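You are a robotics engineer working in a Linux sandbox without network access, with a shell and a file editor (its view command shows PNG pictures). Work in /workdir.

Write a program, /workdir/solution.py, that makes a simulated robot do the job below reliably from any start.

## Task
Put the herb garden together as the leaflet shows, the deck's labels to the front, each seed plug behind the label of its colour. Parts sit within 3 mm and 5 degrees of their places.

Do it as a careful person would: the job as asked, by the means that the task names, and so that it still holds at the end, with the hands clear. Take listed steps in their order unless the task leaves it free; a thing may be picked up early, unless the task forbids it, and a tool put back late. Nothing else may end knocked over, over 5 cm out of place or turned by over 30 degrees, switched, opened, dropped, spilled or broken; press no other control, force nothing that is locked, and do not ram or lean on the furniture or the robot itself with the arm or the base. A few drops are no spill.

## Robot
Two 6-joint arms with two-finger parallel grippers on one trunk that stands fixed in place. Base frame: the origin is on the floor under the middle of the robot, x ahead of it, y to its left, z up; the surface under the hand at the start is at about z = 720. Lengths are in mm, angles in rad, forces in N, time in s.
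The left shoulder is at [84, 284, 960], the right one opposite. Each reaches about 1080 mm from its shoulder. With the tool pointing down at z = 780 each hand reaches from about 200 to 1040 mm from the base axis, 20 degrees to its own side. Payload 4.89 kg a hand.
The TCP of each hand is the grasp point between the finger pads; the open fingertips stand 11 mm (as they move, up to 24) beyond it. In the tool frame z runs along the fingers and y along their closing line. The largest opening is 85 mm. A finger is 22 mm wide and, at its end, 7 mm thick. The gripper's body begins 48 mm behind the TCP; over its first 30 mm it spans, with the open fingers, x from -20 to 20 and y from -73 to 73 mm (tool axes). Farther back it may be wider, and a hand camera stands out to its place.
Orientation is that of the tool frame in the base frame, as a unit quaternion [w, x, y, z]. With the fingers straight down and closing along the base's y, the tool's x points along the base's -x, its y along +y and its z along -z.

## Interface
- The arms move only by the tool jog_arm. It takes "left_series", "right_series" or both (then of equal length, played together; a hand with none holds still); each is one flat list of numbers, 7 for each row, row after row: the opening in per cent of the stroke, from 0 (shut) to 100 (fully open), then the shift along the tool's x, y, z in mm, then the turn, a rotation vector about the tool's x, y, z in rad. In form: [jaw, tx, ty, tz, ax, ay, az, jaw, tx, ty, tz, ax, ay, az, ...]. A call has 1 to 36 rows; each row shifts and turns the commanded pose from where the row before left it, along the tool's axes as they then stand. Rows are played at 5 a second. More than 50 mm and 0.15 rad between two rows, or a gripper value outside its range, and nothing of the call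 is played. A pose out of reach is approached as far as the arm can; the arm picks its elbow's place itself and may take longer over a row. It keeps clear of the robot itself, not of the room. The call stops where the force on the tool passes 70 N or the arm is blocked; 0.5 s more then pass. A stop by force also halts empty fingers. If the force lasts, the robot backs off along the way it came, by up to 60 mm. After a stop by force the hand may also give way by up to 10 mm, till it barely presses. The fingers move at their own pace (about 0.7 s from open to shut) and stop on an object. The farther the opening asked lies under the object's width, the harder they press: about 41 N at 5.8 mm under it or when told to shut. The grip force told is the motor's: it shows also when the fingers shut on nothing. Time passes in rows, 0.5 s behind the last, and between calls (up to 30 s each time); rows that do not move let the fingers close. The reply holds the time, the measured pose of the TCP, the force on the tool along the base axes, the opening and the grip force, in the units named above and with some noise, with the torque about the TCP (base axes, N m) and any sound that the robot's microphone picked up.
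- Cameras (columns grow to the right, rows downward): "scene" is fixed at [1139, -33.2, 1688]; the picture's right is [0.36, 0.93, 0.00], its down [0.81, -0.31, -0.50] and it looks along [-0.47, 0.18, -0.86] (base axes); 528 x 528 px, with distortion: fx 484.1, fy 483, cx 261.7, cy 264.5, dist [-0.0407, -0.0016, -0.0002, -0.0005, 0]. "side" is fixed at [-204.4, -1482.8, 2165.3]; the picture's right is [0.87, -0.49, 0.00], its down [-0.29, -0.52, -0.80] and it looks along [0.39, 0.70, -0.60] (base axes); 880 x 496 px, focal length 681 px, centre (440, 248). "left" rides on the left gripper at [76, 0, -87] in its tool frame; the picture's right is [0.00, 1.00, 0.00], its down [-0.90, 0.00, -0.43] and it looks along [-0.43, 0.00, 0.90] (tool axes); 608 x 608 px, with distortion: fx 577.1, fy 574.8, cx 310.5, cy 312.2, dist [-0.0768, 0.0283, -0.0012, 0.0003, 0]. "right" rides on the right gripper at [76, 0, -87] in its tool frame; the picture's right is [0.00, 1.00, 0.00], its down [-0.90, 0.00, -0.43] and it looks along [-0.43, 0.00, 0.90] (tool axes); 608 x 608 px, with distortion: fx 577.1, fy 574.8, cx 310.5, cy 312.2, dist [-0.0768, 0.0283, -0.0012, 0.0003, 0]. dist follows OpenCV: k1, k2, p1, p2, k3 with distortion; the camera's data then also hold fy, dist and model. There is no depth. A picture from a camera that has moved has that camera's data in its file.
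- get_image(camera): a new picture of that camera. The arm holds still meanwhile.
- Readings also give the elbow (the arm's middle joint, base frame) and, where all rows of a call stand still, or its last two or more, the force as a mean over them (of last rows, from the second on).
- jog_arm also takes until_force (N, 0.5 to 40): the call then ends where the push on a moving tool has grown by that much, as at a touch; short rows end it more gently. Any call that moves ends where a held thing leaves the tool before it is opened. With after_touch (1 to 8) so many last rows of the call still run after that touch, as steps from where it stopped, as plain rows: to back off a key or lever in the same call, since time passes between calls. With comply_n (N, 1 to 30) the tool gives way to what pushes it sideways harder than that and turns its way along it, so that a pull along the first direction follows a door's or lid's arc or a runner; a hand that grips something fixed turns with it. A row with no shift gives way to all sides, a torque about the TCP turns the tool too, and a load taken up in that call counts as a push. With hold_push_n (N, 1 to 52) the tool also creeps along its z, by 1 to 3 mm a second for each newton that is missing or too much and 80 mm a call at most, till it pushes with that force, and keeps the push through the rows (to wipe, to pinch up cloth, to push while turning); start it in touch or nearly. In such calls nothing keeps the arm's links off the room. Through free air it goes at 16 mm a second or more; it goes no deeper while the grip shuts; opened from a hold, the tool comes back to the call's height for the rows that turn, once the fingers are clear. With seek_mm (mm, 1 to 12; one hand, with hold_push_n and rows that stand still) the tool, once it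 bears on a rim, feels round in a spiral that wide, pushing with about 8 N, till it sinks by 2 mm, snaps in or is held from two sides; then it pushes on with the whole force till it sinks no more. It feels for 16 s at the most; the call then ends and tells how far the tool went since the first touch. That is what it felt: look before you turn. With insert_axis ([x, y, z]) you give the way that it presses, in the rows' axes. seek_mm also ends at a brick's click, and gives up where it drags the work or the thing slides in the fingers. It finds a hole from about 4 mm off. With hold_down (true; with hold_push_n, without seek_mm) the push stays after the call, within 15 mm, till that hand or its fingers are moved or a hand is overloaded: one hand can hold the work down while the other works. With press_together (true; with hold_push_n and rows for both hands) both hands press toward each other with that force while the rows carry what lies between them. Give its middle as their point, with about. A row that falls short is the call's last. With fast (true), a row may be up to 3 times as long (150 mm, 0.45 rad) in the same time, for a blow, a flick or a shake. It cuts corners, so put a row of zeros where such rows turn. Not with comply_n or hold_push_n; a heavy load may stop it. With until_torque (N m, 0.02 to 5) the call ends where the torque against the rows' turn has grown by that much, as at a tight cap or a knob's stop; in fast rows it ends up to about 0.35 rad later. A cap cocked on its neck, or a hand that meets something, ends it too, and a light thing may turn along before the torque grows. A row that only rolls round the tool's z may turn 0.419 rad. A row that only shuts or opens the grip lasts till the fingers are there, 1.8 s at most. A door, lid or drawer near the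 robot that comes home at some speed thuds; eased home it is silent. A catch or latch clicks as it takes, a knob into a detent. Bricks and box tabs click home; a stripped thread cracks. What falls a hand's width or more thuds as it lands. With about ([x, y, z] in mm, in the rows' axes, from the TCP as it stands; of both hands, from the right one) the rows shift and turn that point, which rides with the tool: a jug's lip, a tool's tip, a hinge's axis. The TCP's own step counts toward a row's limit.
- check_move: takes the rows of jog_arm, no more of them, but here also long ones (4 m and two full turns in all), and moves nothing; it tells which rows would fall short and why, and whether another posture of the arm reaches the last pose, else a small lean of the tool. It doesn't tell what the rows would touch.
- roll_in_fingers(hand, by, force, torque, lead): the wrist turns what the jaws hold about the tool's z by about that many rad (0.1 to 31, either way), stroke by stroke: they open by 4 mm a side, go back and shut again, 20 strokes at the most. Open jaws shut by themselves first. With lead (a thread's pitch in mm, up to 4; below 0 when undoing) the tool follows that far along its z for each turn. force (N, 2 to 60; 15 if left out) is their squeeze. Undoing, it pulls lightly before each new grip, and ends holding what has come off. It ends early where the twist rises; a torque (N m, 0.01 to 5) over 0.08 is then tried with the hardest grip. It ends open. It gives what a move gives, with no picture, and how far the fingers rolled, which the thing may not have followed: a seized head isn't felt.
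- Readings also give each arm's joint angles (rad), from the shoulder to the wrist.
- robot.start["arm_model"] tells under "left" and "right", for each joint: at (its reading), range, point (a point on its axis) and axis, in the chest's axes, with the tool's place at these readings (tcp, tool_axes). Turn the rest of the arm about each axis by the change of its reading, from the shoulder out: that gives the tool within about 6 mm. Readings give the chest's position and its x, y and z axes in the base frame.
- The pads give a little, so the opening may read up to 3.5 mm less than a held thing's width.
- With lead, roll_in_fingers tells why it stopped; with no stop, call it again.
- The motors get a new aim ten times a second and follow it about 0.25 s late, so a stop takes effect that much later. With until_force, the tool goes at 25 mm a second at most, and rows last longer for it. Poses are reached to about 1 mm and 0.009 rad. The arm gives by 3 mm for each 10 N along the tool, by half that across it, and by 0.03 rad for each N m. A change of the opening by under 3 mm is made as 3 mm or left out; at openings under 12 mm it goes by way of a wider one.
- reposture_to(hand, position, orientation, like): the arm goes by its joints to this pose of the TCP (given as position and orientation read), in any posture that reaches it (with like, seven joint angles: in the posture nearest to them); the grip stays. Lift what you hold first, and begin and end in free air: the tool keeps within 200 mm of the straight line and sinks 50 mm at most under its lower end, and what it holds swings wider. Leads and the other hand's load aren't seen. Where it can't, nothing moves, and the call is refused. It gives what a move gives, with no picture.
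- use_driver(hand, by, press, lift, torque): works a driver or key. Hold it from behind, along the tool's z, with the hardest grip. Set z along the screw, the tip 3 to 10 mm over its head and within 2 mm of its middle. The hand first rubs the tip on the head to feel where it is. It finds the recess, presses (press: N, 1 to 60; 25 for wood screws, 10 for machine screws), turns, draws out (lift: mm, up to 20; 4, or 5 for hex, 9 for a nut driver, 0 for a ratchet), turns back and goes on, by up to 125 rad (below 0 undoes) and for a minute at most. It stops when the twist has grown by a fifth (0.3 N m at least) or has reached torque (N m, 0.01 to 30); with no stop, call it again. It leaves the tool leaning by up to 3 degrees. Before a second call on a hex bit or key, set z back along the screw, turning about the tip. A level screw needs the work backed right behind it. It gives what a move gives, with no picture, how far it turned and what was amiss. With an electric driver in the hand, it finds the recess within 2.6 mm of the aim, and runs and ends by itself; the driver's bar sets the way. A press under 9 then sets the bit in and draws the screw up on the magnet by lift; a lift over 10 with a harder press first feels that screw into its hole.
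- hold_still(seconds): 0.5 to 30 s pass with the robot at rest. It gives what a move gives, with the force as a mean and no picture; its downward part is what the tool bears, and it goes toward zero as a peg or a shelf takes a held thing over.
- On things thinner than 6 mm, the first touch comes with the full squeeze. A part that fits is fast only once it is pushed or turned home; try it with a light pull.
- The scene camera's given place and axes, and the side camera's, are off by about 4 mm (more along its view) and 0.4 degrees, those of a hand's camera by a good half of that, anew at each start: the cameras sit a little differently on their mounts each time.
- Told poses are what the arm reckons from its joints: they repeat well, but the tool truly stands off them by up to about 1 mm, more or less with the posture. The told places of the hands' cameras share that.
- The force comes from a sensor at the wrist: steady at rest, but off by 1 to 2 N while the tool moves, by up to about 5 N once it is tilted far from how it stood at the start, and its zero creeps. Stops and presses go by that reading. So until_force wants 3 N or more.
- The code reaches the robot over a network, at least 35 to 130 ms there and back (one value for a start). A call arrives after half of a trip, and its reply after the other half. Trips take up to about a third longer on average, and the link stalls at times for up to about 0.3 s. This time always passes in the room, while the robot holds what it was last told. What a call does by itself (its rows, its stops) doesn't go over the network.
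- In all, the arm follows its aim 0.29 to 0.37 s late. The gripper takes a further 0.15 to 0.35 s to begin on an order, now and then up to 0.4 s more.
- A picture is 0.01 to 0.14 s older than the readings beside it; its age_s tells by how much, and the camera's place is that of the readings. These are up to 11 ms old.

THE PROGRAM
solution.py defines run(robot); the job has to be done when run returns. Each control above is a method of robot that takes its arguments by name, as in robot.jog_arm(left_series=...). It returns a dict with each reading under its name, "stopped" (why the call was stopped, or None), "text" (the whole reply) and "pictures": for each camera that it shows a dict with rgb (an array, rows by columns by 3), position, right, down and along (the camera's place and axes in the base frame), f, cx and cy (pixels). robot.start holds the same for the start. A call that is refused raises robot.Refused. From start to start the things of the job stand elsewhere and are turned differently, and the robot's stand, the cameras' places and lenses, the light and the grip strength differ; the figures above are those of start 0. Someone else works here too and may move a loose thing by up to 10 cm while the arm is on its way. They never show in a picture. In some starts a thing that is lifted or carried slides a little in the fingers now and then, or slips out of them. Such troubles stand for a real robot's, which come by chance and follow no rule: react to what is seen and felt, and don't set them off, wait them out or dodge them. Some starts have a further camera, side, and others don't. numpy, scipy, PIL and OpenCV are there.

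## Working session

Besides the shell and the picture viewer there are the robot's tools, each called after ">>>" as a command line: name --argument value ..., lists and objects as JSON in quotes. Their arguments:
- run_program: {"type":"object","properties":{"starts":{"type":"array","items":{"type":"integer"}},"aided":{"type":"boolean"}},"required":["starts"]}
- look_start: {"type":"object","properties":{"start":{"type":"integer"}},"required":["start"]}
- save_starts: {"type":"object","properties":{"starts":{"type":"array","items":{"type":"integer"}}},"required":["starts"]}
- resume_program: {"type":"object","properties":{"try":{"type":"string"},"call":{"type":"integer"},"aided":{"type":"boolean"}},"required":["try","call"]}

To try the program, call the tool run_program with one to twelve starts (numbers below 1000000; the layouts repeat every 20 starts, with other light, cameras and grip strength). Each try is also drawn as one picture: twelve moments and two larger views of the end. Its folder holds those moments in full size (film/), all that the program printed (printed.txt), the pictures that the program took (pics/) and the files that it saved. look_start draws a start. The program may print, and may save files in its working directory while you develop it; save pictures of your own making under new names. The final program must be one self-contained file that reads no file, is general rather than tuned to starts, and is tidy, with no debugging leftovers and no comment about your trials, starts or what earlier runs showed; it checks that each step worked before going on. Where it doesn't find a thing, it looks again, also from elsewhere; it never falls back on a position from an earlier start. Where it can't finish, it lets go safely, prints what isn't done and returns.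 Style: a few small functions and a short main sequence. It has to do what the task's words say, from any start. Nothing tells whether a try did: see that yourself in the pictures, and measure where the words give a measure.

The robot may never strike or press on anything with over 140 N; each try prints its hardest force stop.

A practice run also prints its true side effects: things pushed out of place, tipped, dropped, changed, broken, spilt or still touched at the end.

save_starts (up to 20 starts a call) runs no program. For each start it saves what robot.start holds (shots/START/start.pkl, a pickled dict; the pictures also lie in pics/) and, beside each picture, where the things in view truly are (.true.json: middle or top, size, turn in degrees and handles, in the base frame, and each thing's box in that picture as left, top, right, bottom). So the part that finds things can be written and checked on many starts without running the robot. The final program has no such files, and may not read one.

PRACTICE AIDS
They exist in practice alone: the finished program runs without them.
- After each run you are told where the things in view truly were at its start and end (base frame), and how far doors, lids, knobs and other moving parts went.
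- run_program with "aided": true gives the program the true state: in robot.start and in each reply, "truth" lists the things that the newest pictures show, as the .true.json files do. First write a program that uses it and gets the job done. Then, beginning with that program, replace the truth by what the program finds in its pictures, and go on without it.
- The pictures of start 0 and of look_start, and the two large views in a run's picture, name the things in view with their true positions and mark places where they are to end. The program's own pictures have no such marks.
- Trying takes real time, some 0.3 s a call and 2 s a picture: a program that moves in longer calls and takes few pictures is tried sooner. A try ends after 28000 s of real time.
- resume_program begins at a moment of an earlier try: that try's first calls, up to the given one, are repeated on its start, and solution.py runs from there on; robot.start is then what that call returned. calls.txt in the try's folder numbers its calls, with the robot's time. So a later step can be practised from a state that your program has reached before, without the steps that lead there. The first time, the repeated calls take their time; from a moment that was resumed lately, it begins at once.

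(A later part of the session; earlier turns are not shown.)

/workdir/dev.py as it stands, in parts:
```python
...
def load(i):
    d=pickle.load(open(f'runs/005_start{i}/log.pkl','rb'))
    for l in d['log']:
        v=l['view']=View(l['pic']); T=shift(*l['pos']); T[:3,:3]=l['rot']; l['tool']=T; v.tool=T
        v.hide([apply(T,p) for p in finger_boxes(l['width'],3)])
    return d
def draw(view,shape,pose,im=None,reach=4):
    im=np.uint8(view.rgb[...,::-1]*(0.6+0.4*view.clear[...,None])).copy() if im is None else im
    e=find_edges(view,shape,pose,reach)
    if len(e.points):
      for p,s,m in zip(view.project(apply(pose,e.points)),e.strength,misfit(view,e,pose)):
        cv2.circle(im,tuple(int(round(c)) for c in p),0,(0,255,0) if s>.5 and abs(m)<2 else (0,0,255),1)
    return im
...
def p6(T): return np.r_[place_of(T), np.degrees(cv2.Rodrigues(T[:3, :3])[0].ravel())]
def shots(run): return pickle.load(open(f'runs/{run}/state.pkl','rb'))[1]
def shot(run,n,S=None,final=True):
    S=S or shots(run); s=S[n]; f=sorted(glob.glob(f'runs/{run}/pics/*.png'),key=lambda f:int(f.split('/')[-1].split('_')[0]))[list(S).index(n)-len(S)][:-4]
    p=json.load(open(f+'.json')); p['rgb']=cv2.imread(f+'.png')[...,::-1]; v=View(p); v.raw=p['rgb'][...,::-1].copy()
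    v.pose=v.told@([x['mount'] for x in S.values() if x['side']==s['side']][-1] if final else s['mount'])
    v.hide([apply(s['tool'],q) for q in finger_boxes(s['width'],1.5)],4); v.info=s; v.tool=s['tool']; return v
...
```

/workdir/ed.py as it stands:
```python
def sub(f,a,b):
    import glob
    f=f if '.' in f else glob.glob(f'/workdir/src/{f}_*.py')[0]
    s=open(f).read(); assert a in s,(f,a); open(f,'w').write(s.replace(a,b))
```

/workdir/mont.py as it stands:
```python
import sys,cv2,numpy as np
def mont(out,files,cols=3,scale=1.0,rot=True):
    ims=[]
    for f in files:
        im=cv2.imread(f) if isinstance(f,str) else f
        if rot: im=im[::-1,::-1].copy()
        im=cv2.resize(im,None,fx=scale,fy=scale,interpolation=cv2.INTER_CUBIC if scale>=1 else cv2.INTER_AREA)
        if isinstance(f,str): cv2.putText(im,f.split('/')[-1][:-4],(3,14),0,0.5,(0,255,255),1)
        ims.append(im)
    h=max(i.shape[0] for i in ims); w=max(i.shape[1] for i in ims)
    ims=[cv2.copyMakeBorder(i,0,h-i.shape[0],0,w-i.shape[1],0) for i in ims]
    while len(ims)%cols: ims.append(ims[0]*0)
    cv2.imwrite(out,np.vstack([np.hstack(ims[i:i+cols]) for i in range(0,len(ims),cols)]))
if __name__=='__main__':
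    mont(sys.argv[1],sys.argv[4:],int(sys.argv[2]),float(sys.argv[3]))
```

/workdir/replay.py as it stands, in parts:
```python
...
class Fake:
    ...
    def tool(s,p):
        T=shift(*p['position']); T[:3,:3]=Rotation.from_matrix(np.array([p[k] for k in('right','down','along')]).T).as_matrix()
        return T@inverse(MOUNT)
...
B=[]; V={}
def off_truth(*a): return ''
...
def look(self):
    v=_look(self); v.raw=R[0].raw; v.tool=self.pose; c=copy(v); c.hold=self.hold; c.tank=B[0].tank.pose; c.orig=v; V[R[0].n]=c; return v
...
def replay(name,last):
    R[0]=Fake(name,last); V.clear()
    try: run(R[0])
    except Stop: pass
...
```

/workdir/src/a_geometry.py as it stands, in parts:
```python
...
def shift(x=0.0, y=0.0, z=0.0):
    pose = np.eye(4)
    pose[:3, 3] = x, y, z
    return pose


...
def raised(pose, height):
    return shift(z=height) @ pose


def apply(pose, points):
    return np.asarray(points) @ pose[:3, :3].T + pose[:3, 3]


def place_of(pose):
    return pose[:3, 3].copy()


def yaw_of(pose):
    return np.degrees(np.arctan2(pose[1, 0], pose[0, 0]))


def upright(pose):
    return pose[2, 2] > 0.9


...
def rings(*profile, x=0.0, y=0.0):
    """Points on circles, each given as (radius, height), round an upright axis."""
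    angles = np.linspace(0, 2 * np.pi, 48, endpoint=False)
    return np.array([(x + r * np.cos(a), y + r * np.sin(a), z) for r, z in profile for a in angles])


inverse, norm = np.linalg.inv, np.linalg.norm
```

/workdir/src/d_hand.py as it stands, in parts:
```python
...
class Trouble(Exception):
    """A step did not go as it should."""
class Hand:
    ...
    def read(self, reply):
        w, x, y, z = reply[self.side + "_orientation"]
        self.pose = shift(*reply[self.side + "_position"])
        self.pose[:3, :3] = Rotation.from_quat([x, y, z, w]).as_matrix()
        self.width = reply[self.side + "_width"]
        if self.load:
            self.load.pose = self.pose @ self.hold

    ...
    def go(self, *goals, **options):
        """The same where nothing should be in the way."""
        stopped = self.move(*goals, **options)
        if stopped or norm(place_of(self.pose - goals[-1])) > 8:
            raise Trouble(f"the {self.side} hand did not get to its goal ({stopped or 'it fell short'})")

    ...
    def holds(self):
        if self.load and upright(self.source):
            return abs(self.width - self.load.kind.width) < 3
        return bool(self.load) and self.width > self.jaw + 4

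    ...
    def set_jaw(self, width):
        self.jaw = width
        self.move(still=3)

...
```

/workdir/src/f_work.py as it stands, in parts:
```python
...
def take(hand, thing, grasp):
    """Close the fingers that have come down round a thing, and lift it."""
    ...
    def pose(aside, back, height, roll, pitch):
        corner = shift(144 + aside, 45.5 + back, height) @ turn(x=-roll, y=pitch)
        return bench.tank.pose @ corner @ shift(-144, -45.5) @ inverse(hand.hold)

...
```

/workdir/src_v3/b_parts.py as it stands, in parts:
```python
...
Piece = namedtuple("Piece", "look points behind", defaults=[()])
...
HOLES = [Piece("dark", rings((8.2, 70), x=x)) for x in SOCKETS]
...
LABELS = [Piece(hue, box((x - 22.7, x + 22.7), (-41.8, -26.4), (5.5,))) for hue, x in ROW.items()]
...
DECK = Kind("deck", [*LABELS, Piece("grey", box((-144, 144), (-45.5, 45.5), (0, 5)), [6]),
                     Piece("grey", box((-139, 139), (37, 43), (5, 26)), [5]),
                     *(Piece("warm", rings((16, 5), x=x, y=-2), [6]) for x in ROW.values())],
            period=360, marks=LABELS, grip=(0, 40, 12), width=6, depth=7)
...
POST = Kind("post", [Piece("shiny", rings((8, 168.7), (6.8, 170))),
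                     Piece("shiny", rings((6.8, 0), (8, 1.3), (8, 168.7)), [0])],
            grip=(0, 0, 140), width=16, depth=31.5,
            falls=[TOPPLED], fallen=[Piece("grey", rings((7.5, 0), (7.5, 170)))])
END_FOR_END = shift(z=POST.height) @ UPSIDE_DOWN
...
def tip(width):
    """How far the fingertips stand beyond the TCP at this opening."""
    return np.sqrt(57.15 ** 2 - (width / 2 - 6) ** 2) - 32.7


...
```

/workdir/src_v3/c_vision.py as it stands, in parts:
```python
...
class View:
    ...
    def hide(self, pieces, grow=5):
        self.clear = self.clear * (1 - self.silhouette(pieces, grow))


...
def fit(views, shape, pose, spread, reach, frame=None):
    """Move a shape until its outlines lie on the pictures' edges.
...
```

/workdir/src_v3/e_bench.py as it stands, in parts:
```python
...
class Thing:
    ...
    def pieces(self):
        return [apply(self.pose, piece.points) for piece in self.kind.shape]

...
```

```bash
cd /workdir; cat > t37.py <<'E'
from dev import *
import os
def holes(xs,base):
    out=[]
    for x in xs:
        n=base+len(out)
        out+=[Piece("shiny",rings((16,5),x=x,y=-2),[n+2]),Piece("shiny",rings((16,0),x=x,y=-2),[n+3]),Piece(None,rings((16,10),x=x,y=-2)),Piece(None,rings((16,-5),x=x,y=-2))]
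    return out
WITH=LABELS+holes((-56,0,56),5)
rows=[]
for r in sorted(glob.glob('runs/02[36]_start*')):
    r=r[5:]; S=shots(r); ns=[n for n,s in S.items() if s['load']=='deck'][:10]
    if not ns: continue
    hold=S[ns[0]]['hold']; out=[]
    for n in ns:
        v=shot(r,n,S); F=v.tool@shift(z=15); o=[]
        for shape,spread in ((LABELS,(.3,1,5,.3,3,.3)),(WITH,(.3,1,5,.3,3,.3)),(WITH,(3,1,5,3,3,.3))):
            f=fit([v],shape,v.tool@hold,spread,16,F); o.append(np.r_[p6(inverse(F)@f.pose@inverse(v.tool@hold)@F),f.score])
        out.append(o)
    out=np.array(out); print(r)
    for k in range(3): print('   ',np.median(out[:,k],0),' sd',out[:,k].std(0)[[0,2,3,4]])
E
python3 t37.py
```

```text
023_start120
    [-0.22  0.59 -1.41 -0.02 -0.43 -0.08  0.95]  sd [0.06 0.3  0.01 0.14]
    [-0.49  0.77 -1.48  0.16 -0.12  0.02  0.79]  sd [0.22 0.44 0.05 0.44]
    [-1.04  0.93 -1.1   0.63  0.49  0.25  0.8 ]  sd [0.51 0.36 0.16 0.32]
023_start121
    [ 0.1  -0.4   0.4   0.01 -0.1   0.09  1.  ]  sd [0.02 0.33 0.01 0.14]
    [ 0.37  0.83 -1.52  0.21  1.36  0.52  0.79]  sd [0.14 0.29 0.06 0.21]
    [ 0.62  0.87 -1.14  0.38  0.97  0.4   0.78]  sd [0.3  0.58 0.33 0.22]
023_start122
    [ 0.16  1.9   3.41 -0.02  5.17 -0.21  0.25]  sd [0.07 1.52 0.01 2.06]
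    [-0.35 -2.72  3.45  0.17  0.19  0.84  0.41]  sd [0.16 2.23 0.17 1.83]
    [-2.6  -2.61  6.3  -1.56  0.89  0.42  0.33]  sd [1.06 4.26 1.62 1.12]
023_start123
    [ 0.14 -0.92 -0.77  0.    0.38  0.08  1.  ]  sd [0.05 0.36 0.01 0.18]
    [ 0.42  0.26 -2.8   0.1   1.78  0.55  0.79]  sd [0.15 0.39 0.08 0.17]
    [ 0.7   0.32 -2.56  0.16  1.52  0.43  0.8 ]  sd [0.23 0.46 0.44 0.24]
023_start124
    [0.26 0.72 0.96 0.06 0.24 0.13 0.96]  sd [0.09 0.45 0.01 0.07]
    [ 0.67  1.87 -0.99  0.13  1.43  0.43  0.78]  sd [0.18 0.38 0.1  0.23]
    [ 1.23  1.83 -0.7   0.13  0.84  0.22  0.76]  sd [0.48 0.52 0.53 0.38]
023_start126
    [ 0.1   0.15  0.35  0.01 -0.27  0.04  1.  ]  sd [0.03 0.27 0.01 0.12]
    [ 0.43  1.41 -1.44  0.24  1.17  0.45  0.77]  sd [0.08 0.21 0.07 0.17]
    [ 0.81  1.46 -1.16  0.51  0.77  0.28  0.76]  sd [0.21 0.77 0.51 0.09]
023_start127
    [-0.17 -1.09 -1.77  0.05 -0.11  0.18  1.  ]  sd [0.02 0.39 0.02 0.11]
    [-0.73 -0.98 -1.39 -0.01 -0.05  0.09  0.78]  sd [0.16 0.5  0.1  0.53]
    [-1.37 -1.22 -0.24 -0.92  0.61 -0.23  0.79]  sd [0.29 0.93 0.37 0.44]
023_start128
    [-0.08  0.65 -0.53 -0.11 -0.26 -0.19  0.99]  sd [0.02 0.27 0.03 0.18]
    [ 0.08  1.72 -1.97  0.17  0.78  0.23  0.79]  sd [0.24 0.41 0.05 0.18]
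    [ 0.11  1.77 -1.85  0.29  0.92  0.17  0.79]  sd [0.28 0.39 0.12 0.2 ]
023_start131
    [ 0.14  0.28  0.56 -0.09 -0.16 -0.15  0.97]  sd [0.05 0.34 0.02 0.13]
    [ 0.63  1.75 -1.66  0.13  1.3   0.33  0.78]  sd [0.14 0.36 0.07 0.27]
    [ 0.98  1.8  -0.92  0.41  0.85  0.07  0.78]  sd [0.24 0.78 0.54 0.28]
023_start133
    [-0.11  0.54  5.3  -0.07 -0.81 -0.03  0.94]  sd [0.06 0.22 0.01 0.09]
    [-0.02  1.21  4.03 -0.06  0.04  0.27  0.78]  sd [0.13 0.34 0.05 0.17]
    [-0.03  1.23  3.95 -0.08  0.02  0.26  0.77]  sd [0.24 0.45 0.16 0.14]
023_start137
    [-0.06 -0.69 -1.03  0.02 -0.41  0.07  1.  ]  sd [0.01 0.17 0.   0.09]
    [-0.4  -0.81 -1.15 -0.08 -0.38  0.06  0.69]  sd [0.16 0.38 0.11 0.47]
    [-1.12 -1.11 -0.06 -1.01  0.58 -0.32  0.72]  sd [0.32 0.9  0.58 0.67]
023_start138
    [-0.32 -0.09 -0.64 -0.08 -0.69 -0.25  0.91]  sd [0.09 0.22 0.04 0.21]
    [-0.17  0.23 -0.92  0.06 -0.54 -0.14  0.72]  sd [0.09 0.4  0.05 0.43]
    [-0.39  0.39  0.24  0.84 -0.56  0.06  0.76]  sd [0.37 0.65 0.49 0.15]
026_start120
    [-0.27 -0.19  4.34 -0.05  0.14  0.03  0.93]  sd [0.1  1.53 0.03 0.12]
    [-0.4  -0.23  4.41 -0.01  0.06 -0.02  0.81]  sd [0.23 1.95 0.07 0.41]
    [-0.8  -0.23  4.33 -0.08  0.58  0.2   0.82]  sd [0.48 1.65 0.27 0.12]
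026_start125
    [ 0.07  0.51  4.2  -0.03 -0.4   0.01  1.  ]  sd [0.08 1.65 0.01 0.09]
    [0.39 1.99 1.84 0.16 1.37 0.45 0.74]  sd [0.12 1.3  0.07 0.48]
    [0.77 1.99 2.04 0.4  1.01 0.28 0.74]  sd [0.39 0.93 0.59 0.46]
026_start129
    [-0.01 -0.4   1.59 -0.05  0.22 -0.05  1.  ]  sd [0.05 0.28 0.01 0.12]
    [ 0.26 -1.01  0.74 -0.34  0.71 -0.2   0.81]  sd [0.13 0.43 0.13 0.2 ]
    [ 0.12 -1.09  2.2  -1.19  0.92 -0.21  0.8 ]  sd [0.16 0.6  0.35 0.15]
026_start130
    [-0.11  0.67 -0.21 -0.03 -0.13 -0.1   0.98]  sd [0.02 0.26 0.01 0.15]
    [-0.1   1.48 -1.42  0.11  0.79  0.23  0.72]  sd [0.09 0.23 0.08 0.16]
    [-0.12  1.55 -1.07  0.41  0.79  0.23  0.76]  sd [0.21 0.81 0.55 0.27]
026_start132
    [-0.   -0.    0.02  0.    0.03  0.    1.  ]  sd [0.   0.21 0.   0.07]
    [ 0.54 -1.34 -1.55 -0.29  1.53 -0.46  0.76]  sd [0.21 0.69 0.08 0.85]
    [ 1.32 -1.71 -0.09 -1.72  0.49  0.06  0.74]  sd [0.38 0.47 0.16 0.55]
026_start134
    [-0.    0.02 -0.18 -0.    1.51  0.03  0.16]  sd [0.04 1.09 0.01 0.65]
    [ 0.28  0.69  1.94 -0.05  3.99 -0.29  0.13]  sd [0.11 1.16 0.13 1.08]
    [ 1.2  -0.63  0.46 -0.49  3.63 -0.01  0.13]  sd [1.2  2.02 1.94 1.46]
026_start135
    [-0.11 -0.12 -1.15  0.    0.01  0.06  0.97]  sd [0.02 0.29 0.01 0.14]
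    [-0.5   0.11 -1.2   0.21  0.43  0.28  0.76]  sd [0.09 0.2  0.07 0.25]
    [-0.87  0.27 -0.68  0.8   0.9   0.44  0.79]  sd [0.14 0.31 0.21 0.3 ]
026_start139
    [-0.27 -0.3  -0.47 -0.06 -0.04 -0.07  0.99]  sd [0.1  0.34 0.02 0.1 ]
    [-0.31  0.41 -1.51  0.05  0.74  0.21  0.77]  sd [0.21 0.35 0.06 0.2 ]
    [-0.52  0.46 -1.2   0.21  0.95  0.27  0.79]  sd [0.35 0.5  0.3  0.1 ]
026_start140
    [ 0.03 -0.19  0.62 -0.    0.33 -0.03  0.94]  sd [0.01 0.28 0.01 0.15]
    [ 0.32  1.5  -1.69  0.17  1.86  0.53  0.71]  sd [0.1  0.49 0.1  0.63]
    [ 0.53  1.56 -0.52  1.07  1.35  0.31  0.73]  sd [0.19 0.94 0.51 1.05]
026_start141
    [ 0.05  0.04 -0.12 -0.03  0.12 -0.03  1.  ]  sd [0.05 0.33 0.01 0.06]
    [ 0.35  1.39 -2.27  0.14  1.59  0.48  0.79]  sd [0.15 0.36 0.06 0.24]
    [ 0.52  1.39 -2.09  0.24  1.34  0.36  0.78]  sd [0.25 0.71 0.48 0.26]
026_start142
    [-0.09 -0.6  -0.29  0.02 -0.3   0.02  0.95]  sd [0.03 0.25 0.02 0.08]
    [-0.3  -1.15 -0.98 -0.17  0.35 -0.18  0.79]  sd [0.14 0.41 0.04 0.31]
    [-0.57 -1.29 -0.43 -0.69  0.75 -0.34  0.79]  sd [0.26 0.43 0.12 0.49]
026_start147
    [-0.15 -1.1  -1.1   0.06 -0.01  0.19  0.97]  sd [0.02 0.2  0.03 0.16]
    [-0.81 -1.   -1.02  0.02  0.1   0.05  0.79]  sd [0.16 0.44 0.05 0.54]
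    [-1.58 -1.24  0.09 -0.82  0.92 -0.33  0.82]  sd [0.36 0.87 0.32 0.41]
```

```bash
cd /workdir; cat sl.py; python3 sl.py | cut -c1-260 | tail -45; cat st.py; python3 st.py 026; python3 st.py 023
```

```text
import glob,re,sys,collections
N=collections.Counter()
for d in sorted(sum((glob.glob('runs/'+p+'*') for p in sys.argv[1:]),[])):
    try: L=open(d+'/log.txt').read().splitlines()
    except: continue
    out=[];k=None;i=0
    for l in L:
        m=re.search(r'PICK (?:\w+ )?(deck|pot|plug|dome|post|lamp)',l)
        if m: k=m[1]; i+=1; j=0; N[k]+=1
        m=re.search(r'\] hold \[ *(\S+) +(\S+) +(\S+) +(\S+) +(\S+) +(\S+) *\] (\S+)',l)
        if m:
            j+=1
            if float(m[3])>3 and float(m[7])>.7: out.append(f'#{i}{k}/{j}:{float(m[3]):.0f}')
        if 'left the tool' in l or 'slipped' in l: out.append(f'#{i}{k}/{j+1}:OUT')
        if 'no longer' in l: out.append(f'#{i}mv')
    if out: print(d[5:],i,*out)
print(N)
Counter()
"""st.py prefixes: insert heights / after values / seeks by kind"""
import sys,glob,re,collections,numpy as np
R=collections.defaultdict(list)
for d in sum((glob.glob(f'runs/{p}*') for p in sys.argv[1:]),[]):
    for l in open(d+'/log.txt'):
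        m=re.search(r'PICK (?:\w+ )?(deck|pot|plug|dome|post|lamp).*\[([^\]]*)\]\s*$',l)
        if m: k=m[1]; p=abs(round(float(m[2].split()[1])))
        m=re.search(r'insert True \[(.*)\]',l)
        if m: R[k,'insert'].append(float(m[1].split()[2]))
        m=re.search(r'after (-?[\d.]+)\s*$',l)
        if m: R[k,'after%d'%p].append(float(m[1]))
        m=re.search(r'after (\[.*?\] [\d.]+)',l)
        if m and len(m[1].split())>6: v=np.array(m[1].replace('[','').replace(']','').split(),float); R[k,'aftz'].append(v[2]); R[k,'aftxy'].append(np.hypot(*v[:2])); R[k,'tilt'].append(np.hypot(*v[3:5])); R[k,'score'].append(10*v[6])
for k in sorted(R): a=np.sort(R[k]); print(*k,len(a),'min %.1f med %.1f'%(a[0],np.median(a)),'top',a[-6:].round(1))
deck aftxy 13 min 0.5 med 0.9 top [1.  1.  1.1 1.1 1.4 3.5]
deck aftz 13 min -1.7 med -0.8 top [-0.7 -0.6 -0.3 -0.2 -0.1  5.6]
deck insert 13 min -1.1 med 0.5 top [0.7 0.8 0.8 1.1 1.2 1.2]
deck score 13 min 9.9 med 10.0 top [10. 10. 10. 10. 10. 10.]
deck tilt 13 min 0.4 med 0.7 top [0.8 0.9 0.9 1.  1.1 1.2]
dome after0 57 min -1.8 med -0.7 top [-0.4 -0.4 -0.3 -0.3 -0.1 -0. ]
dome after15 3 min -2.0 med -1.7 top [-2.  -1.7 -1.7]
dome insert 60 min -6.9 med -0.4 top [0.4 0.5 0.5 0.7 0.7 1.2]
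lamp aftxy 14 min 0.5 med 1.0 top [1.2 2.2 2.4 2.7 2.7 2.9]
lamp aftz 14 min -1.9 med -0.8 top [-0.6 -0.6 -0.4 -0.4 -0.2 -0.1]
lamp insert 14 min -1.6 med -0.2 top [-0.   0.1  0.2  0.4  0.5  0.7]
lamp score 14 min 9.3 med 9.7 top [ 9.7  9.7  9.8  9.8 10.  10. ]
lamp tilt 14 min 0.9 med 1.2 top [1.3 1.3 1.3 1.3 1.4 1.5]
plug after0 57 min -0.8 med 0.1 top [0.6 0.8 0.8 0.9 1.  1.2]
plug after15 3 min 0.2 med 0.3 top [0.2 0.3 0.7]
plug insert 60 min -2.2 med -0.8 top [-0.  -0.   0.   0.   0.2  0.3]
post after0 20 min 0.5 med 1.1 top [1.5 1.5 1.8 1.8 2.  2. ]
post after15 3 min 0.4 med 0.8 top [0.4 0.8 1.4]
post insert 23 min -0.6 med 0.5 top [0.8 0.9 1.  1.  1.2 1.3]
pot after0 55 min -0.2 med 0.5 top [1.2 1.2 1.3 1.3 1.4 1.4]
pot after15 5 min 0.3 med 1.1 top [0.4 0.6 1.1 1.4 1.6]
pot insert 60 min -5.1 med -0.3 top [0.2 0.2 0.3 0.3 0.4 0.4]
deck aftxy 12 min 0.7 med 0.8 top [0.8 0.8 0.9 0.9 1.  1. ]
deck aftz 12 min -1.4 med -0.5 top [-0.5 -0.4 -0.4 -0.3  0.   0.4]
deck insert 12 min -0.6 med 0.4 top [0.5 0.6 0.6 0.7 1.2 1.5]
deck score 12 min 9.9 med 10.0 top [10. 10. 10. 10. 10. 10.]
deck tilt 12 min 0.3 med 0.8 top [0.8 0.8 0.8 0.9 1.  1. ]
dome after0 52 min -1.9 med -1.0 top [-0.5 -0.4 -0.4 -0.4 -0.2  0. ]
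dome after15 3 min -2.6 med -1.8 top [-2.6 -1.8 -1.4]
dome insert 59 min -5.3 med -0.3 top [0.3 0.3 0.3 0.3 0.4 0.7]
lamp aftxy 11 min 0.3 med 1.0 top [1.  1.1 1.2 1.4 1.6 2.1]
lamp aftz 11 min -0.9 med -0.6 top [-0.6 -0.5 -0.2 -0.   0.1  0.8]
lamp insert 12 min -0.7 med 0.4 top [0.4 0.4 0.8 1.4 1.9 8.2]
lamp score 11 min 9.4 med 9.8 top [ 9.8  9.9  9.9 10.  10.  10. ]
lamp tilt 11 min 0.7 med 1.0 top [1.  1.  1.1 1.1 1.1 1.2]
plug after0 54 min -0.7 med 0.0 top [0.4 0.4 0.5 0.6 0.7 0.8]
plug after15 1 min 0.9 med 0.9 top [0.9]
plug insert 55 min -2.0 med -0.6 top [-0.1  0.   0.   0.3  0.5  1. ]
post after0 18 min 0.8 med 1.2 top [1.3 1.4 1.6 1.8 1.8 1.9]
post after15 4 min 0.3 med 0.4 top [0.3 0.3 0.6 1.5]
post insert 22 min -0.2 med 0.5 top [0.8 0.8 1.2 1.2 1.9 2.3]
pot after0 55 min 0.1 med 0.5 top [1.2 1.2 1.2 1.2 1.3 1.4]
pot insert 64 min -1.0 med -0.1 top [32.9 33.2 33.2 34.3 35.  37.9]
```

```bash
cd /workdir; python3 sl.py 016 017 019 020 022 023 026 | cut -c1-260
```

```text
016_start0 20 #7pot/1:10
016_start6 22 #4pot/2:6 #21lamp/2:OUT
017_start12 20 #10mv #19post/1:11
017_start2 20 #4mv
017_start4 18 #14dome/2:OUT #16mv
017_start5 20 #17mv
019_start0 15 #12mv
019_start1 13 #11mv
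019_start10 20 #2mv
019_start11 21 #1deck/1:OUT #3deck/2:9 #18dome/2:6
019_start4 32 #8deck/2:3 #9deck/1:5
019_start7 12 #7mv
019_start9 19 #7plug/3:4 #7plug/5:6
020_start13 18 #1deck/2:6 #18mv
020_start15 20 #8mv
020_start19 19 #8mv #16dome/2:OUT #17mv #18mv #19mv
020_start2 23 #1deck/1:OUT #15plug/1:OUT #20mv #21mv #22mv #23mv
022_start100 5 #4lamp/1:OUT
022_start105 4 #4lamp/3:6
022_start11 3 #1deck/2:7
022_start13 4 #4lamp/2:OUT
023_start120 7 #2pot/4:OUT
023_start122 26 #1mv #2deck/2:9 #15dome/2:OUT #17dome/2:8 #25lamp/2:OUT
023_start126 20 #4mv
023_start127 19 #9plug/2:4
023_start128 22 #3pot/1:OUT
023_start131 20 #9mv
023_start133 21 #1deck/1:5 #5mv #20lamp/2:OUT
026_start120 35 #1deck/2:5 #8pot/1:5 #17dome/2:OUT #20dome/1:8 #35lamp/1:3
026_start125 19 #1deck/3:3 #6pot/1:3 #19lamp/4:6
026_start134 19 #1deck/1:3 #1deck/2:6 #1deck/4:8
026_start135 20 #14dome/1:OUT #17dome/2:7
026_start140 30 #20dome/1:OUT #30lamp/2:4
026_start141 29 #29mv #29mv #29mv
026_start142 33 #4mv
026_start147 33 #5pot/2:OUT #31post/1:8 #33mv #33mv #33mv #33mv #33mv
Counter({'pot': 308, 'plug': 281, 'dome': 268, 'post': 147, 'deck': 72, 'lamp': 59})
```

```bash
cd /workdir; cat > t38.py <<'E'
__name__='x'; exec(open('replay.py').read()); QUIET=True
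replay('027_start209',98)
hold=V[68].hold; tank=V[75].tank
for n in (75,78,80,82,85,87,89):
    P=inverse(tank)@V[n].tool@hold
    print(n,p6(P),apply(P,[(144,45.5,0),(-144,45.5,0)]).ravel(), p6(V[n].hold@inverse(hold)))
v=V[64]; F=v.tool@shift(z=15); f=fit([v],LABELS,v.tool@hold,(.3,1,5,.3,3,.3),16,F); print(p6(inverse(F)@f.pose@inverse(v.tool@hold)@F))
for n in (68,71,73,75,78,80,82,85,87,89):
    v=V[n]; F=v.tool@shift(z=15); f=fit([v],LABELS,v.tool@hold,(.3,1,5,.3,3,.3),16,F); print(n,p6(inverse(F)@f.pose@inverse(v.tool@hold)@F))
mont('v/a.png',[draw(V[n].orig,HOLES,tank) for n in (71,73)],2,1.5)
print(p6(inverse(tank)@B[0].tank.pose))
E
python3 t38.py
```

```text
75 [ -2.14  -1.1  112.41  -6.91   2.33  -0.02] [ 141.65   43.66  101.11 -146.11   44.47  112.77] [ 0.04  0.38  1.39 -0.01  0.06 -0.04]
78 [-1.31 -1.14 97.65 -7.11  1.93 -0.02] [ 142.53   43.65   87.19 -145.31   44.37   96.85] [ 0.07  0.41  1.54 -0.01 -0.   -0.01]
80 [-2.08 -1.26 86.99 -6.65  1.69 -0.05] [ 141.82   43.57   77.49 -146.05   44.29   85.96] [ 0.1   0.44  1.63 -0.01 -0.07  0.02]
82 [-2.38 -1.23 78.91 -7.02  1.96 -0.02] [ 141.46   43.56   68.44 -146.37   44.29   78.26] [ 0.15  0.5   1.78 -0.02 -0.17  0.05]
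85 [ 2.87 -1.14 79.53 -7.01  1.98 -0.03] [ 146.71   43.63   69.01 -141.12   44.4    78.95] [ 0.15  0.52  1.83 -0.02 -0.15  0.06]
87 [ 3.28 -1.16 74.4  -6.55 -0.58  0.2 ] [ 147.14   44.62   70.64 -140.84   43.46   67.79] [ 0.18  0.57  1.96 -0.03 -0.24  0.08]
89 [ 2.13  2.76 75.16 -7.14 -0.03  0.05] [ 146.09   48.04   69.57 -141.91   47.77   69.45] [ 0.2   0.61  2.04 -0.03 -0.29  0.11]
[ 0.02  0.13  1.06  0.    0.18 -0.03]
68 [ 0.04  0.36  1.   -0.01  0.32 -0.05]
71 [ 0.04  0.26  1.16 -0.    0.25 -0.06]
73 [ 0.04  0.37  1.37 -0.    0.09 -0.04]
75 [ 0.05  0.37  1.46 -0.    0.06 -0.03]
78 [ 0.05  0.36  1.48 -0.    0.06 -0.03]
80 [ 0.06  0.39  1.56 -0.01  0.03 -0.02]
82 [ 0.04  0.37  1.54 -0.    0.07 -0.04]
85 [ 0.05  0.4   1.63 -0.01  0.03 -0.03]
87 [ 0.05  0.41  1.64 -0.    0.03 -0.03]
89 [ 0.05  0.38  1.54  0.    0.09 -0.04]
[ 0.22  1.53  0.   -0.    0.   -0.14]
```

View /workdir/v/a.png

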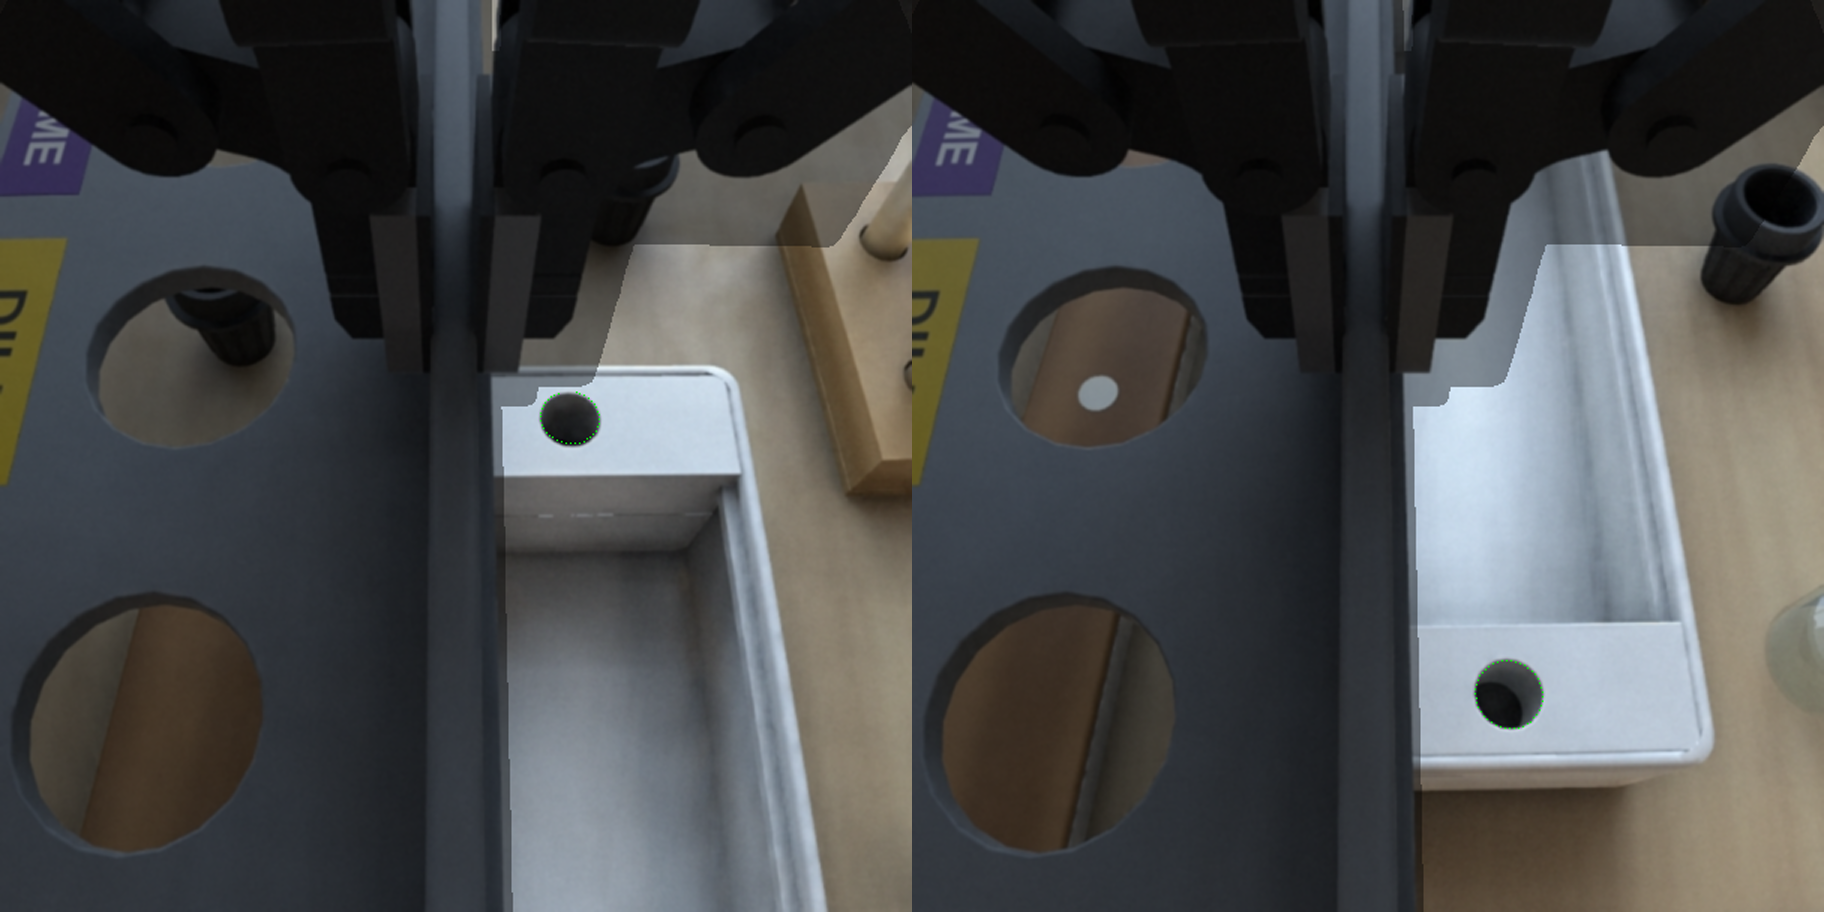

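```bash
cd /workdir; cp -r src src_v4; cat ed.py; python3 - <<'E'
from ed import sub
sub('f','''def check_hold(hand):
    """See that the part is still in the fingers and how it sits there now. Gives the picture of what lies behind."""
    kind = hand.load.kind
    if not hand.holds():
        raise Trouble(f"the {kind.name} has slipped out of the hand")
    view = hand.look()
    spread = np.r_[0.3, 1, 5, np.array([0.3, 3, 0.3]) * kind.long]
    fits = [fit([view], kind.marks, raised(hand.load.pose, -drop), spread, 16, hand.pose @ shift(z=15))
            for drop in (0, 7, 14, 21)]
    seen = max(fits, key=lambda found: found.score + 0.15 * (found is fits[0]))
    log("hold", inverse(hand.pose) @ seen.pose @ inverse(hand.hold), seen.score, hand.width, off_truth(kind, seen.pose))
    if seen.score > 0.7:
        hand.load.pose, hand.hold = seen.pose, inverse(hand.pose) @ seen.pose
    view.hide(hand.load.pieces(), 8)
    return view
''','''def see_load(view, hand):
    """Measure the part in the fingers, down which it may have slid."""
    kind = hand.load.kind
    spread = np.r_[0.3, 1, 5, np.array([0.3, 3, 0.3]) * kind.long]
    fits = [fit([view], kind.marks, raised(hand.load.pose, -drop), spread, 16, hand.pose @ shift(z=15))
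            for drop in (0, 7, 14, 21)]
    return max(fits, key=lambda found: found.score + 0.15 * (found is fits[0]))


def check_hold(hand):
    """See that the part is still in the fingers and how it sits there now. Gives the picture of what lies behind."""
    thing = hand.load
    if not hand.holds():
        raise Trouble(f"the {thing.kind.name} has slipped out of the hand")
    view = hand.look()
    seen = see_load(view, hand)
    log("hold", inverse(hand.pose) @ seen.pose @ thing.bias @ inverse(hand.hold), seen.score, hand.width, off_truth(thing.kind, seen.pose @ thing.bias))
    if seen.score > 0.7:
        thing.pose = seen.pose @ thing.bias
        hand.hold = inverse(hand.pose) @ thing.pose
    if thing.kind is DECK and apply(hand.hold, DECK.grip)[2] > tip(hand.width) + 5:
        raise Trouble("the deck has slid too far down the fingers")
    view.hide(thing.pieces(), 8)
    return view
''')
sub('f','''def take(hand, thing, grasp):
    """Close the fingers that have come down round a thing, and lift it."""
    if thing.kind is POST and apply(inverse(thing.pose), place_of(grasp))[2] < POST.height / 2:
        thing.pose = thing.pose @ END_FOR_END
    hand.set_jaw(max(thing.kind.width - 10, 0) if upright(thing.pose) else 0)
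    hand.load, hand.source = thing, thing.pose
    hand.hold = inverse(shift(*place_of(hand.pose - grasp)) @ grasp) @ thing.pose
    if not hand.holds():
        raise Trouble(f"the fingers have missed the {thing.kind.name}")
    hand.go(raised(hand.pose, 60), step=20)
    check_hold(hand)
''','''def take(hand, thing, grasp):
    """Close the fingers that have come down round a thing."""
    hand.set_jaw(max(thing.kind.width - 10, 0) if upright(thing.pose) else 0)
    hand.load, hand.hold = thing, inverse(shift(*place_of(hand.pose - grasp)) @ grasp) @ thing.pose
    if not hand.holds():
        raise Trouble(f"the fingers have missed the {thing.kind.name}")


def lift(hand):
    """Lift a part off the table. Little of the deck shows in the fingers, so that view's bias is learnt beforehand."""
    if hand.load.kind is DECK:
        hand.load.bias = inverse(see_load(hand.look(), hand).pose) @ hand.load.pose
    hand.go(raised(hand.pose, 60), step=20)
    check_hold(hand)
''')
sub('f','''    take(hand, thing, plan.pose)
    return hand
''','''    elif kind is POST and apply(inverse(thing.pose), place_of(plan.pose))[2] < POST.height / 2:
        thing.pose = thing.pose @ END_FOR_END
    hand.source = thing.pose
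    take(hand, thing, plan.pose)
    lift(hand)
    return hand
''')
sub('e','''    """A part and where it is. Once it is fitted, home is its pose on the tank."""

    def __init__(self, kind, pose, home=None):
        self.kind, self.pose, self.home = kind, pose, home
''','''    """A part and where it is. Once it is fitted, home is its pose on the tank. bias trues up its look in the hand."""

    def __init__(self, kind, pose, home=None):
        self.kind, self.pose, self.home, self.bias = kind, pose, home, np.eye(4)
''')
E
grep -n "spread = np.r_" src/f_work.py
```

```text
def sub(f,a,b):
    import glob
    f=f if '.' in f else glob.glob(f'/workdir/src/{f}_*.py')[0]
    s=open(f).read(); assert a in s,(f,a); open(f,'w').write(s.replace(a,b))
171:    spread = np.r_[0.3, 1, 5, np.array([0.3, 3, 0.3]) * kind.long]
```

```bash
cd /workdir; cat > t39.py <<'E'
from dev import *
for r in sorted(glob.glob('runs/02[36]_start*')):
    r=r[5:]; S=shots(r); ns=[n for n,s in S.items() if s['load']=='deck'][:10]
    if not ns: continue
    h0=S[ns[0]]['hold']; vs=[shot(r,n,S) for n in ns]
    def step(v,h,spread): return inverse(v.tool)@fit([v],LABELS,v.tool@h,spread,16,v.tool@shift(z=15)).pose
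    d=lambda h:p6(shift(z=-15)@h@inverse(h0)@shift(z=15))[[0,1,2,4,5]]
    h1=step(vs[0],h0,(1,3,0,0,0,.3)); out=[d(h1)]
    for spread,bias in (((.3,1,5,.3,3,.3),0),((.3,0,5,0,3,0),0),((.3,0,5,0,3,0),1)):
        h=h1; b=inverse(step(vs[0],h1,spread))@h1 if bias else np.eye(4)
        for v in vs[1:]: h=step(v,h,spread)@b
        out.append(d(h)[:4])
    print(r,*out)
E
python3 t39.py
```

```text
023_start120 [-1.13 -0.52 -0.   -0.    0.2 ] [-1.09 -0.08 -0.38 -0.46] [-1.59 -0.52  0.28 -0.55] [-1.8  -0.52  0.3  -0.22]
023_start121 [0.5  0.91 0.   0.   0.03] [ 0.74 -0.35 -0.26  0.05] [ 2.35  0.91 -2.17  0.52] [ 2.33  0.91 -2.17  0.53]
023_start122 [-0.12  0.43 -0.   -0.   -0.06] [-0.25 -1.57 -5.52 16.26] [ 0.16  0.43 -1.62  9.92] [ 0.86  0.43 -1.57  8.66]
023_start123 [-0.97 -0.32 -0.    0.   -0.06] [-0.18 -1.59  0.05  0.04] [ 1.38 -0.32 -2.11  0.46] [ 1.27 -0.32 -2.12  0.69]
023_start124 [ 0.02 -0.28  0.    0.   -0.04] [ 0.68  1.43 -0.06  0.69] [-0.54 -0.28  2.42 -0.37] [-0.53 -0.28  2.42 -0.39]
023_start126 [-0.4   0.27  0.   -0.    0.11] [ 0.42  0.91 -0.13 -0.06] [ 0.04  0.27  0.87 -0.56] [-0.13  0.27  0.86 -0.28]
023_start127 [-0.96 -0.35  0.    0.   -0.09] [-1.11 -0.61 -1.02 -0.09] [-1.84 -0.35 -0.47  0.01] [-1.96 -0.35 -0.47  0.25]
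023_start128 [-1.31  1.01  0.   -0.    0.14] [-1.21 -0.48  0.62 -0.42] [-0.59  1.01 -1.34  0.59] [-0.86  1.01 -1.31  0.99]
023_start131 [-0.5   0.76 -0.   -0.   -0.02] [ 0.87  0.02  0.33 -1.03] [ 0.35  0.76 -0.11  0.01] [ 0.23  0.76 -0.08  0.24]
023_start133 [ 3.47  2.43  0.   -0.    0.41] [ 2.31  1.61  1.89 -1.28] [1.24 2.43 2.23 0.24] [ 1.53  2.43  2.09 -0.17]
023_start137 [-1.12  0.16  0.   -0.    0.04] [-1.21 -0.15 -0.13 -0.17] [-1.52  0.16  0.48 -0.26] [-1.64  0.16  0.48 -0.04]
023_start138 [-0.7  -0.55  0.   -0.   -0.04] [-0.92  0.08 -0.61 -0.16] [-0.96 -0.55  0.95 -1.06] [-1.   -0.55  1.02 -0.97]
026_start120 [-0.3  -1.38  0.    0.    0.05] [-1.17 -0.72  5.24  0.29] [-1.75 -1.38  6.36  0.01] [-1.79 -1.38  6.37  0.07]
026_start125 [-0.78  1.57  0.   -0.   -0.  ] [0.11 0.93 3.27 0.09] [ 1.42  1.57  2.14 -0.  ] [1.32 1.57 2.15 0.22]
026_start129 [ 1.32 -1.78  0.   -0.    0.07] [ 0.17 -1.59  0.29  1.13] [ 1.88 -1.78 -0.49  0.22] [ 2.04 -1.78 -0.45 -0.12]
026_start130 [-0.5  -0.97  0.   -0.   -0.02] [-0.48  0.46 -0.18 -0.15] [-2.42 -0.97  2.41 -0.57] [-2.43 -0.97  2.41 -0.54]
026_start132 [-0.    0.16  0.   -0.    0.  ] [0.01 0.31 0.65 0.25] [0.06 0.16 0.38 0.24] [0.07 0.16 0.41 0.15]
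026_start134 [ 3.78 -1.63 -0.    0.    0.26] [ 1.54  0.27 19.55 -2.24] [ 0.53 -1.63 17.41  0.75] [ 0.92 -1.63 17.39 -0.26]
026_start135 [-0.65 -0.6  -0.   -0.    0.16] [-1.02 -0.57 -0.61  0.32] [-0.56 -0.6  -0.63  0.05] [-0.64 -0.6  -0.63  0.2 ]
026_start139 [ 0.26 -0.45 -0.    0.    0.03] [-0.84 -1.12  0.94 -0.63] [-1.05 -0.45  0.19  0.24] [-1.04 -0.45  0.19  0.23]
026_start140 [ 0.26  0.77  0.   -0.   -0.06] [ 0.51  0.03  0.99 -0.21] [ 1.14  0.77 -0.18 -0.06] [ 1.16  0.77 -0.19 -0.11]
026_start141 [-0.45 -0.52 -0.   -0.   -0.08] [ 0.21 -0.13  0.29 -0.11] [-0.49 -0.52  1.22 -0.13] [-0.49 -0.52  1.23 -0.12]
026_start142 [-0.33  0.4   0.    0.   -0.14] [-0.52 -1.35 -0.74  0.62] [-2.2   0.4   2.41 -0.32] [-2.33  0.4   2.42 -0.12]
026_start147 [-0.69 -0.01  0.   -0.   -0.12] [-1.33 -0.55 -0.25  0.04] [-2.48 -0.01  0.93  0.04] [-2.53 -0.01  0.93  0.16]
```

```bash
cd /workdir; cat > t40.py <<'E'
from dev import *
for r in ('023_start121','023_start124','026_start142'):
    S=shots(r); ns=[n for n,s in S.items() if s['load']=='deck'][:10]
    h0=S[ns[0]]['hold']; vs=[shot(r,n,S) for n in ns]
    def step(v,h,spread): return inverse(v.tool)@fit([v],LABELS,v.tool@h,spread,16,v.tool@shift(z=15)).pose
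    d=lambda h:p6(shift(z=-15)@h@inverse(h0)@shift(z=15))[[0,1,2,4,5]]
    for n,v in zip(ns,vs): print(r,n,p6(inverse(v.tool)@v.told),d(step(v,h0,(1,3,0,0,0,.3))),round(yaw_of(v.tool)))
    if r.endswith('121'): mont('v/a.png',[vs[0].raw,vs[1].raw,np.uint8(np.dstack([vs[0].raw[...,1],vs[1].raw[...,1],vs[1].raw[...,1]]))],3,1)
E
python3 t40.py
```

```text
023_start121 53 [ 75.96   0.52 -86.7  -19.93 -19.84  88.33] [0.5  0.91 0.   0.   0.03] 177
023_start121 55 [ 76.41  -0.26 -86.98 -19.87 -20.02  88.34] [ 0.54 -0.39  0.   -0.    0.02] 88
023_start121 57 [ 76.35  -0.08 -87.   -19.92 -20.01  88.38] [ 0.47 -0.1  -0.    0.    0.08] 88
023_start121 59 [ 76.39  -0.11 -87.15 -19.97 -20.14  88.37] [-0.16 -0.46 -0.    0.    0.15] 88
023_start121 61 [ 76.04  -0.29 -86.88 -19.98 -20.06  88.38] [ 0.05 -0.26  0.   -0.    0.09] 88
023_start121 63 [ 76.03  -0.41 -86.71 -19.92 -20.04  88.35] [ 0.37 -0.26  0.    0.    0.04] 88
023_start121 65 [ 76.53  -0.12 -86.55 -19.97 -20.07  88.4 ] [ 0.84  0.11 -0.   -0.    0.09] 88
023_start121 67 [ 76.05  -0.28 -86.71 -19.84 -19.99  88.25] [ 0.64 -0.01 -0.   -0.   -0.02] 88
023_start121 69 [ 75.86  -0.61 -86.89 -19.8  -19.97  88.3 ] [ 0.59 -0.44 -0.    0.   -0.04] 88
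023_start121 71 [ 76.46  -0.53 -86.75 -19.92 -20.05  88.29] [ 0.78 -0.39  0.   -0.    0.15] 88
023_start124 53 [ 74.77  -0.45 -86.83 -19.96 -20.    88.37] [ 0.02 -0.28  0.    0.   -0.04] -155
023_start124 55 [ 76.21   0.8  -86.64 -20.07 -19.89  88.34] [ 1.82  1.58  0.   -0.   -0.14] 89
023_start124 57 [ 76.22   0.76 -87.14 -20.   -19.96  88.44] [ 1.45  0.95 -0.   -0.    0.05] 89
023_start124 59 [ 76.09   0.76 -87.19 -20.06 -19.95  88.32] [ 1.15  1.14  0.   -0.   -0.05] 89
023_start124 61 [ 76.02   0.59 -86.83 -20.07 -19.92  88.34] [ 1.52  1.28  0.   -0.   -0.07] 89
023_start124 63 [ 75.87   0.83 -86.82 -20.08 -19.93  88.33] [ 1.34  1.53 -0.   -0.   -0.08] 90
023_start124 65 [ 76.01   0.53 -87.09 -20.09 -19.91  88.35] [ 1.31  1.12 -0.    0.   -0.06] 89
023_start124 67 [ 75.53   0.8  -87.23 -20.02 -19.89  88.37] [ 0.96  1.27  0.   -0.   -0.07] 89
023_start124 69 [ 75.9    0.72 -86.76 -20.1  -19.96  88.4 ] [ 1.34  1.39  0.    0.   -0.  ] 90
023_start124 71 [ 75.82   0.7  -87.33 -20.03 -19.89  88.39] [ 1.14  1.09  0.   -0.    0.03] 89
026_start142 53 [ 75.5    0.76 -86.86 -19.94 -19.97  88.38] [-0.33  0.4   0.    0.   -0.14] 171
026_start142 55 [ 75.07  -0.2  -86.31 -20.03 -20.01  88.35] [-0.41 -0.86  0.    0.   -0.09] -92
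026_start142 57 [ 75.29  -0.27 -87.06 -20.03 -19.91  88.32] [-0.57 -0.36  0.    0.   -0.12] -92
026_start142 59 [ 75.18  -0.1  -86.96 -20.07 -19.94  88.42] [-0.79 -0.29  0.    0.   -0.07] -92
026_start142 61 [ 75.08  -0.01 -86.84 -20.06 -19.91  88.44] [-0.68 -0.3   0.    0.   -0.07] -92
026_start142 63 [ 75.38  -0.09 -86.8  -20.13 -20.01  88.42] [-0.71 -0.38  0.   -0.   -0.09] -93
026_start142 65 [ 75.29   0.01 -86.78 -20.14 -20.03  88.43] [-0.84 -0.32 -0.   -0.   -0.09] -93
026_start142 67 [ 74.73  -0.07 -86.82 -19.97 -19.92  88.4 ] [-0.68 -0.59  0.    0.   -0.06] -93
026_start142 69 [ 75.28  -0.11 -86.68 -20.01 -20.02  88.37] [-0.35 -0.76 -0.    0.   -0.12] -92
026_start142 71 [ 75.04  -0.28 -86.87 -19.89 -19.93  88.43] [-0.24 -0.99  0.    0.   -0.03] -92
```

```bash
cd /workdir; cat > t41.py <<'E'
from dev import *
for r in ('023_start121','023_start124','026_start142','026_start130','023_start127'):
    S=shots(r); fs=sorted(glob.glob(f'runs/{r}/pics/*.png'),key=lambda f:int(f.split('/')[-1].split('_')[0]))[-len(S):]
    for side in ('left','right'):
        D=[];Rs=[];N=[]
        for (n,s),f in zip(S.items(),fs):
            if s['side']!=side: continue
            p=json.load(open(f[:-4]+'.json')); D.append(p['position']-apply(s['tool'],(76,0,-87))); Rs.append(s['tool'][:3,:3]); N.append(n)
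        D=np.array(D); A=np.vstack([np.c_[np.eye(3),R] for R in Rs]); x=np.linalg.lstsq(A,D.ravel(),rcond=None)[0]
        res=(D.ravel()-A@x).reshape(-1,3)
        print(r,side,len(D),'base',x[:3],'tool',x[3:],'res',res.std(0),'lag',np.diff(res,axis=0).std(0)/2**.5, 'thirds',*[d.mean(0) for d in np.array_split(D,3)])
E
python3 t41.py
```

```text
023_start121 left 89 base [-0.33  0.56 -0.19] tool [-0.3   0.03  0.02] res [0.18 0.18 0.19] lag [0.17 0.19 0.18] thirds [-0.16  0.46 -0.23] [-0.03  0.59 -0.19] [-0.07  0.51 -0.21]
023_start121 right 23 base [ 1.41 -0.47  0.38] tool [-0.36  0.08  0.1 ] res [0.14 0.19 0.16] lag [0.13 0.17 0.18] thirds [ 1.62 -0.41  0.23] [ 1.75 -0.37  0.25] [ 1.77 -0.39  0.34]
023_start124 left 61 base [ 0.67  0.25 -0.17] tool [-0.29 -0.03  0.01] res [0.18 0.16 0.17] lag [0.17 0.16 0.18] thirds [ 0.83  0.13 -0.14] [ 0.93  0.19 -0.22] [ 0.85  0.14 -0.18]
023_start124 right 51 base [-0.6  -1.42  0.21] tool [-0.37  0.02 -0.02] res [0.16 0.17 0.16] lag [0.18 0.15 0.18] thirds [-0.3  -1.31  0.21] [-0.23 -1.35  0.21] [-0.24 -1.46  0.24]
026_start142 left 129 base [ 0.18  0.49 -0.23] tool [-0.34  0.01 -0.08] res [0.16 0.18 0.16] lag [0.15 0.19 0.16] thirds [ 0.41  0.54 -0.19] [ 0.49  0.5  -0.21] [ 0.46  0.41 -0.16]
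026_start142 right 108 base [ 0.38 -1.04  0.2 ] tool [-0.33 -0.02  0.01] res [0.17 0.17 0.17] lag [0.18 0.18 0.18] thirds [ 0.65 -1.04  0.14] [ 0.68 -1.04  0.19] [ 0.69 -1.05  0.13]
026_start130 left 65 base [ 0.55 -0.54 -0.17] tool [-0.32  0.04  0.05] res [0.15 0.17 0.17] lag [0.16 0.17 0.15] thirds [ 0.72 -0.66 -0.25] [ 0.87 -0.5  -0.24] [ 0.77 -0.58 -0.19]
026_start130 right 47 base [-1.52 -0.15  0.38] tool [-0.26  0.01  0.15] res [0.16 0.19 0.2 ] lag [0.17 0.18 0.19] thirds [-1.32 -0.13  0.19] [-1.26 -0.15  0.27] [-1.26 -0.19  0.21]
023_start127 left 67 base [ 0.17  0.51 -0.54] tool [-0.31  0.06 -0.37] res [0.17 0.15 0.15] lag [0.18 0.15 0.15] thirds [ 0.27  0.6  -0.24] [ 0.47  0.52 -0.12] [ 0.42  0.52 -0.15]
023_start127 right 43 base [ 0.54 -1.07  0.05] tool [-0.34 -0.03 -0.19] res [0.14 0.17 0.17] lag [0.11 0.18 0.18] thirds [ 0.83 -1.08  0.25] [ 0.83 -1.12  0.22] [ 0.94 -1.02  0.2 ]
```

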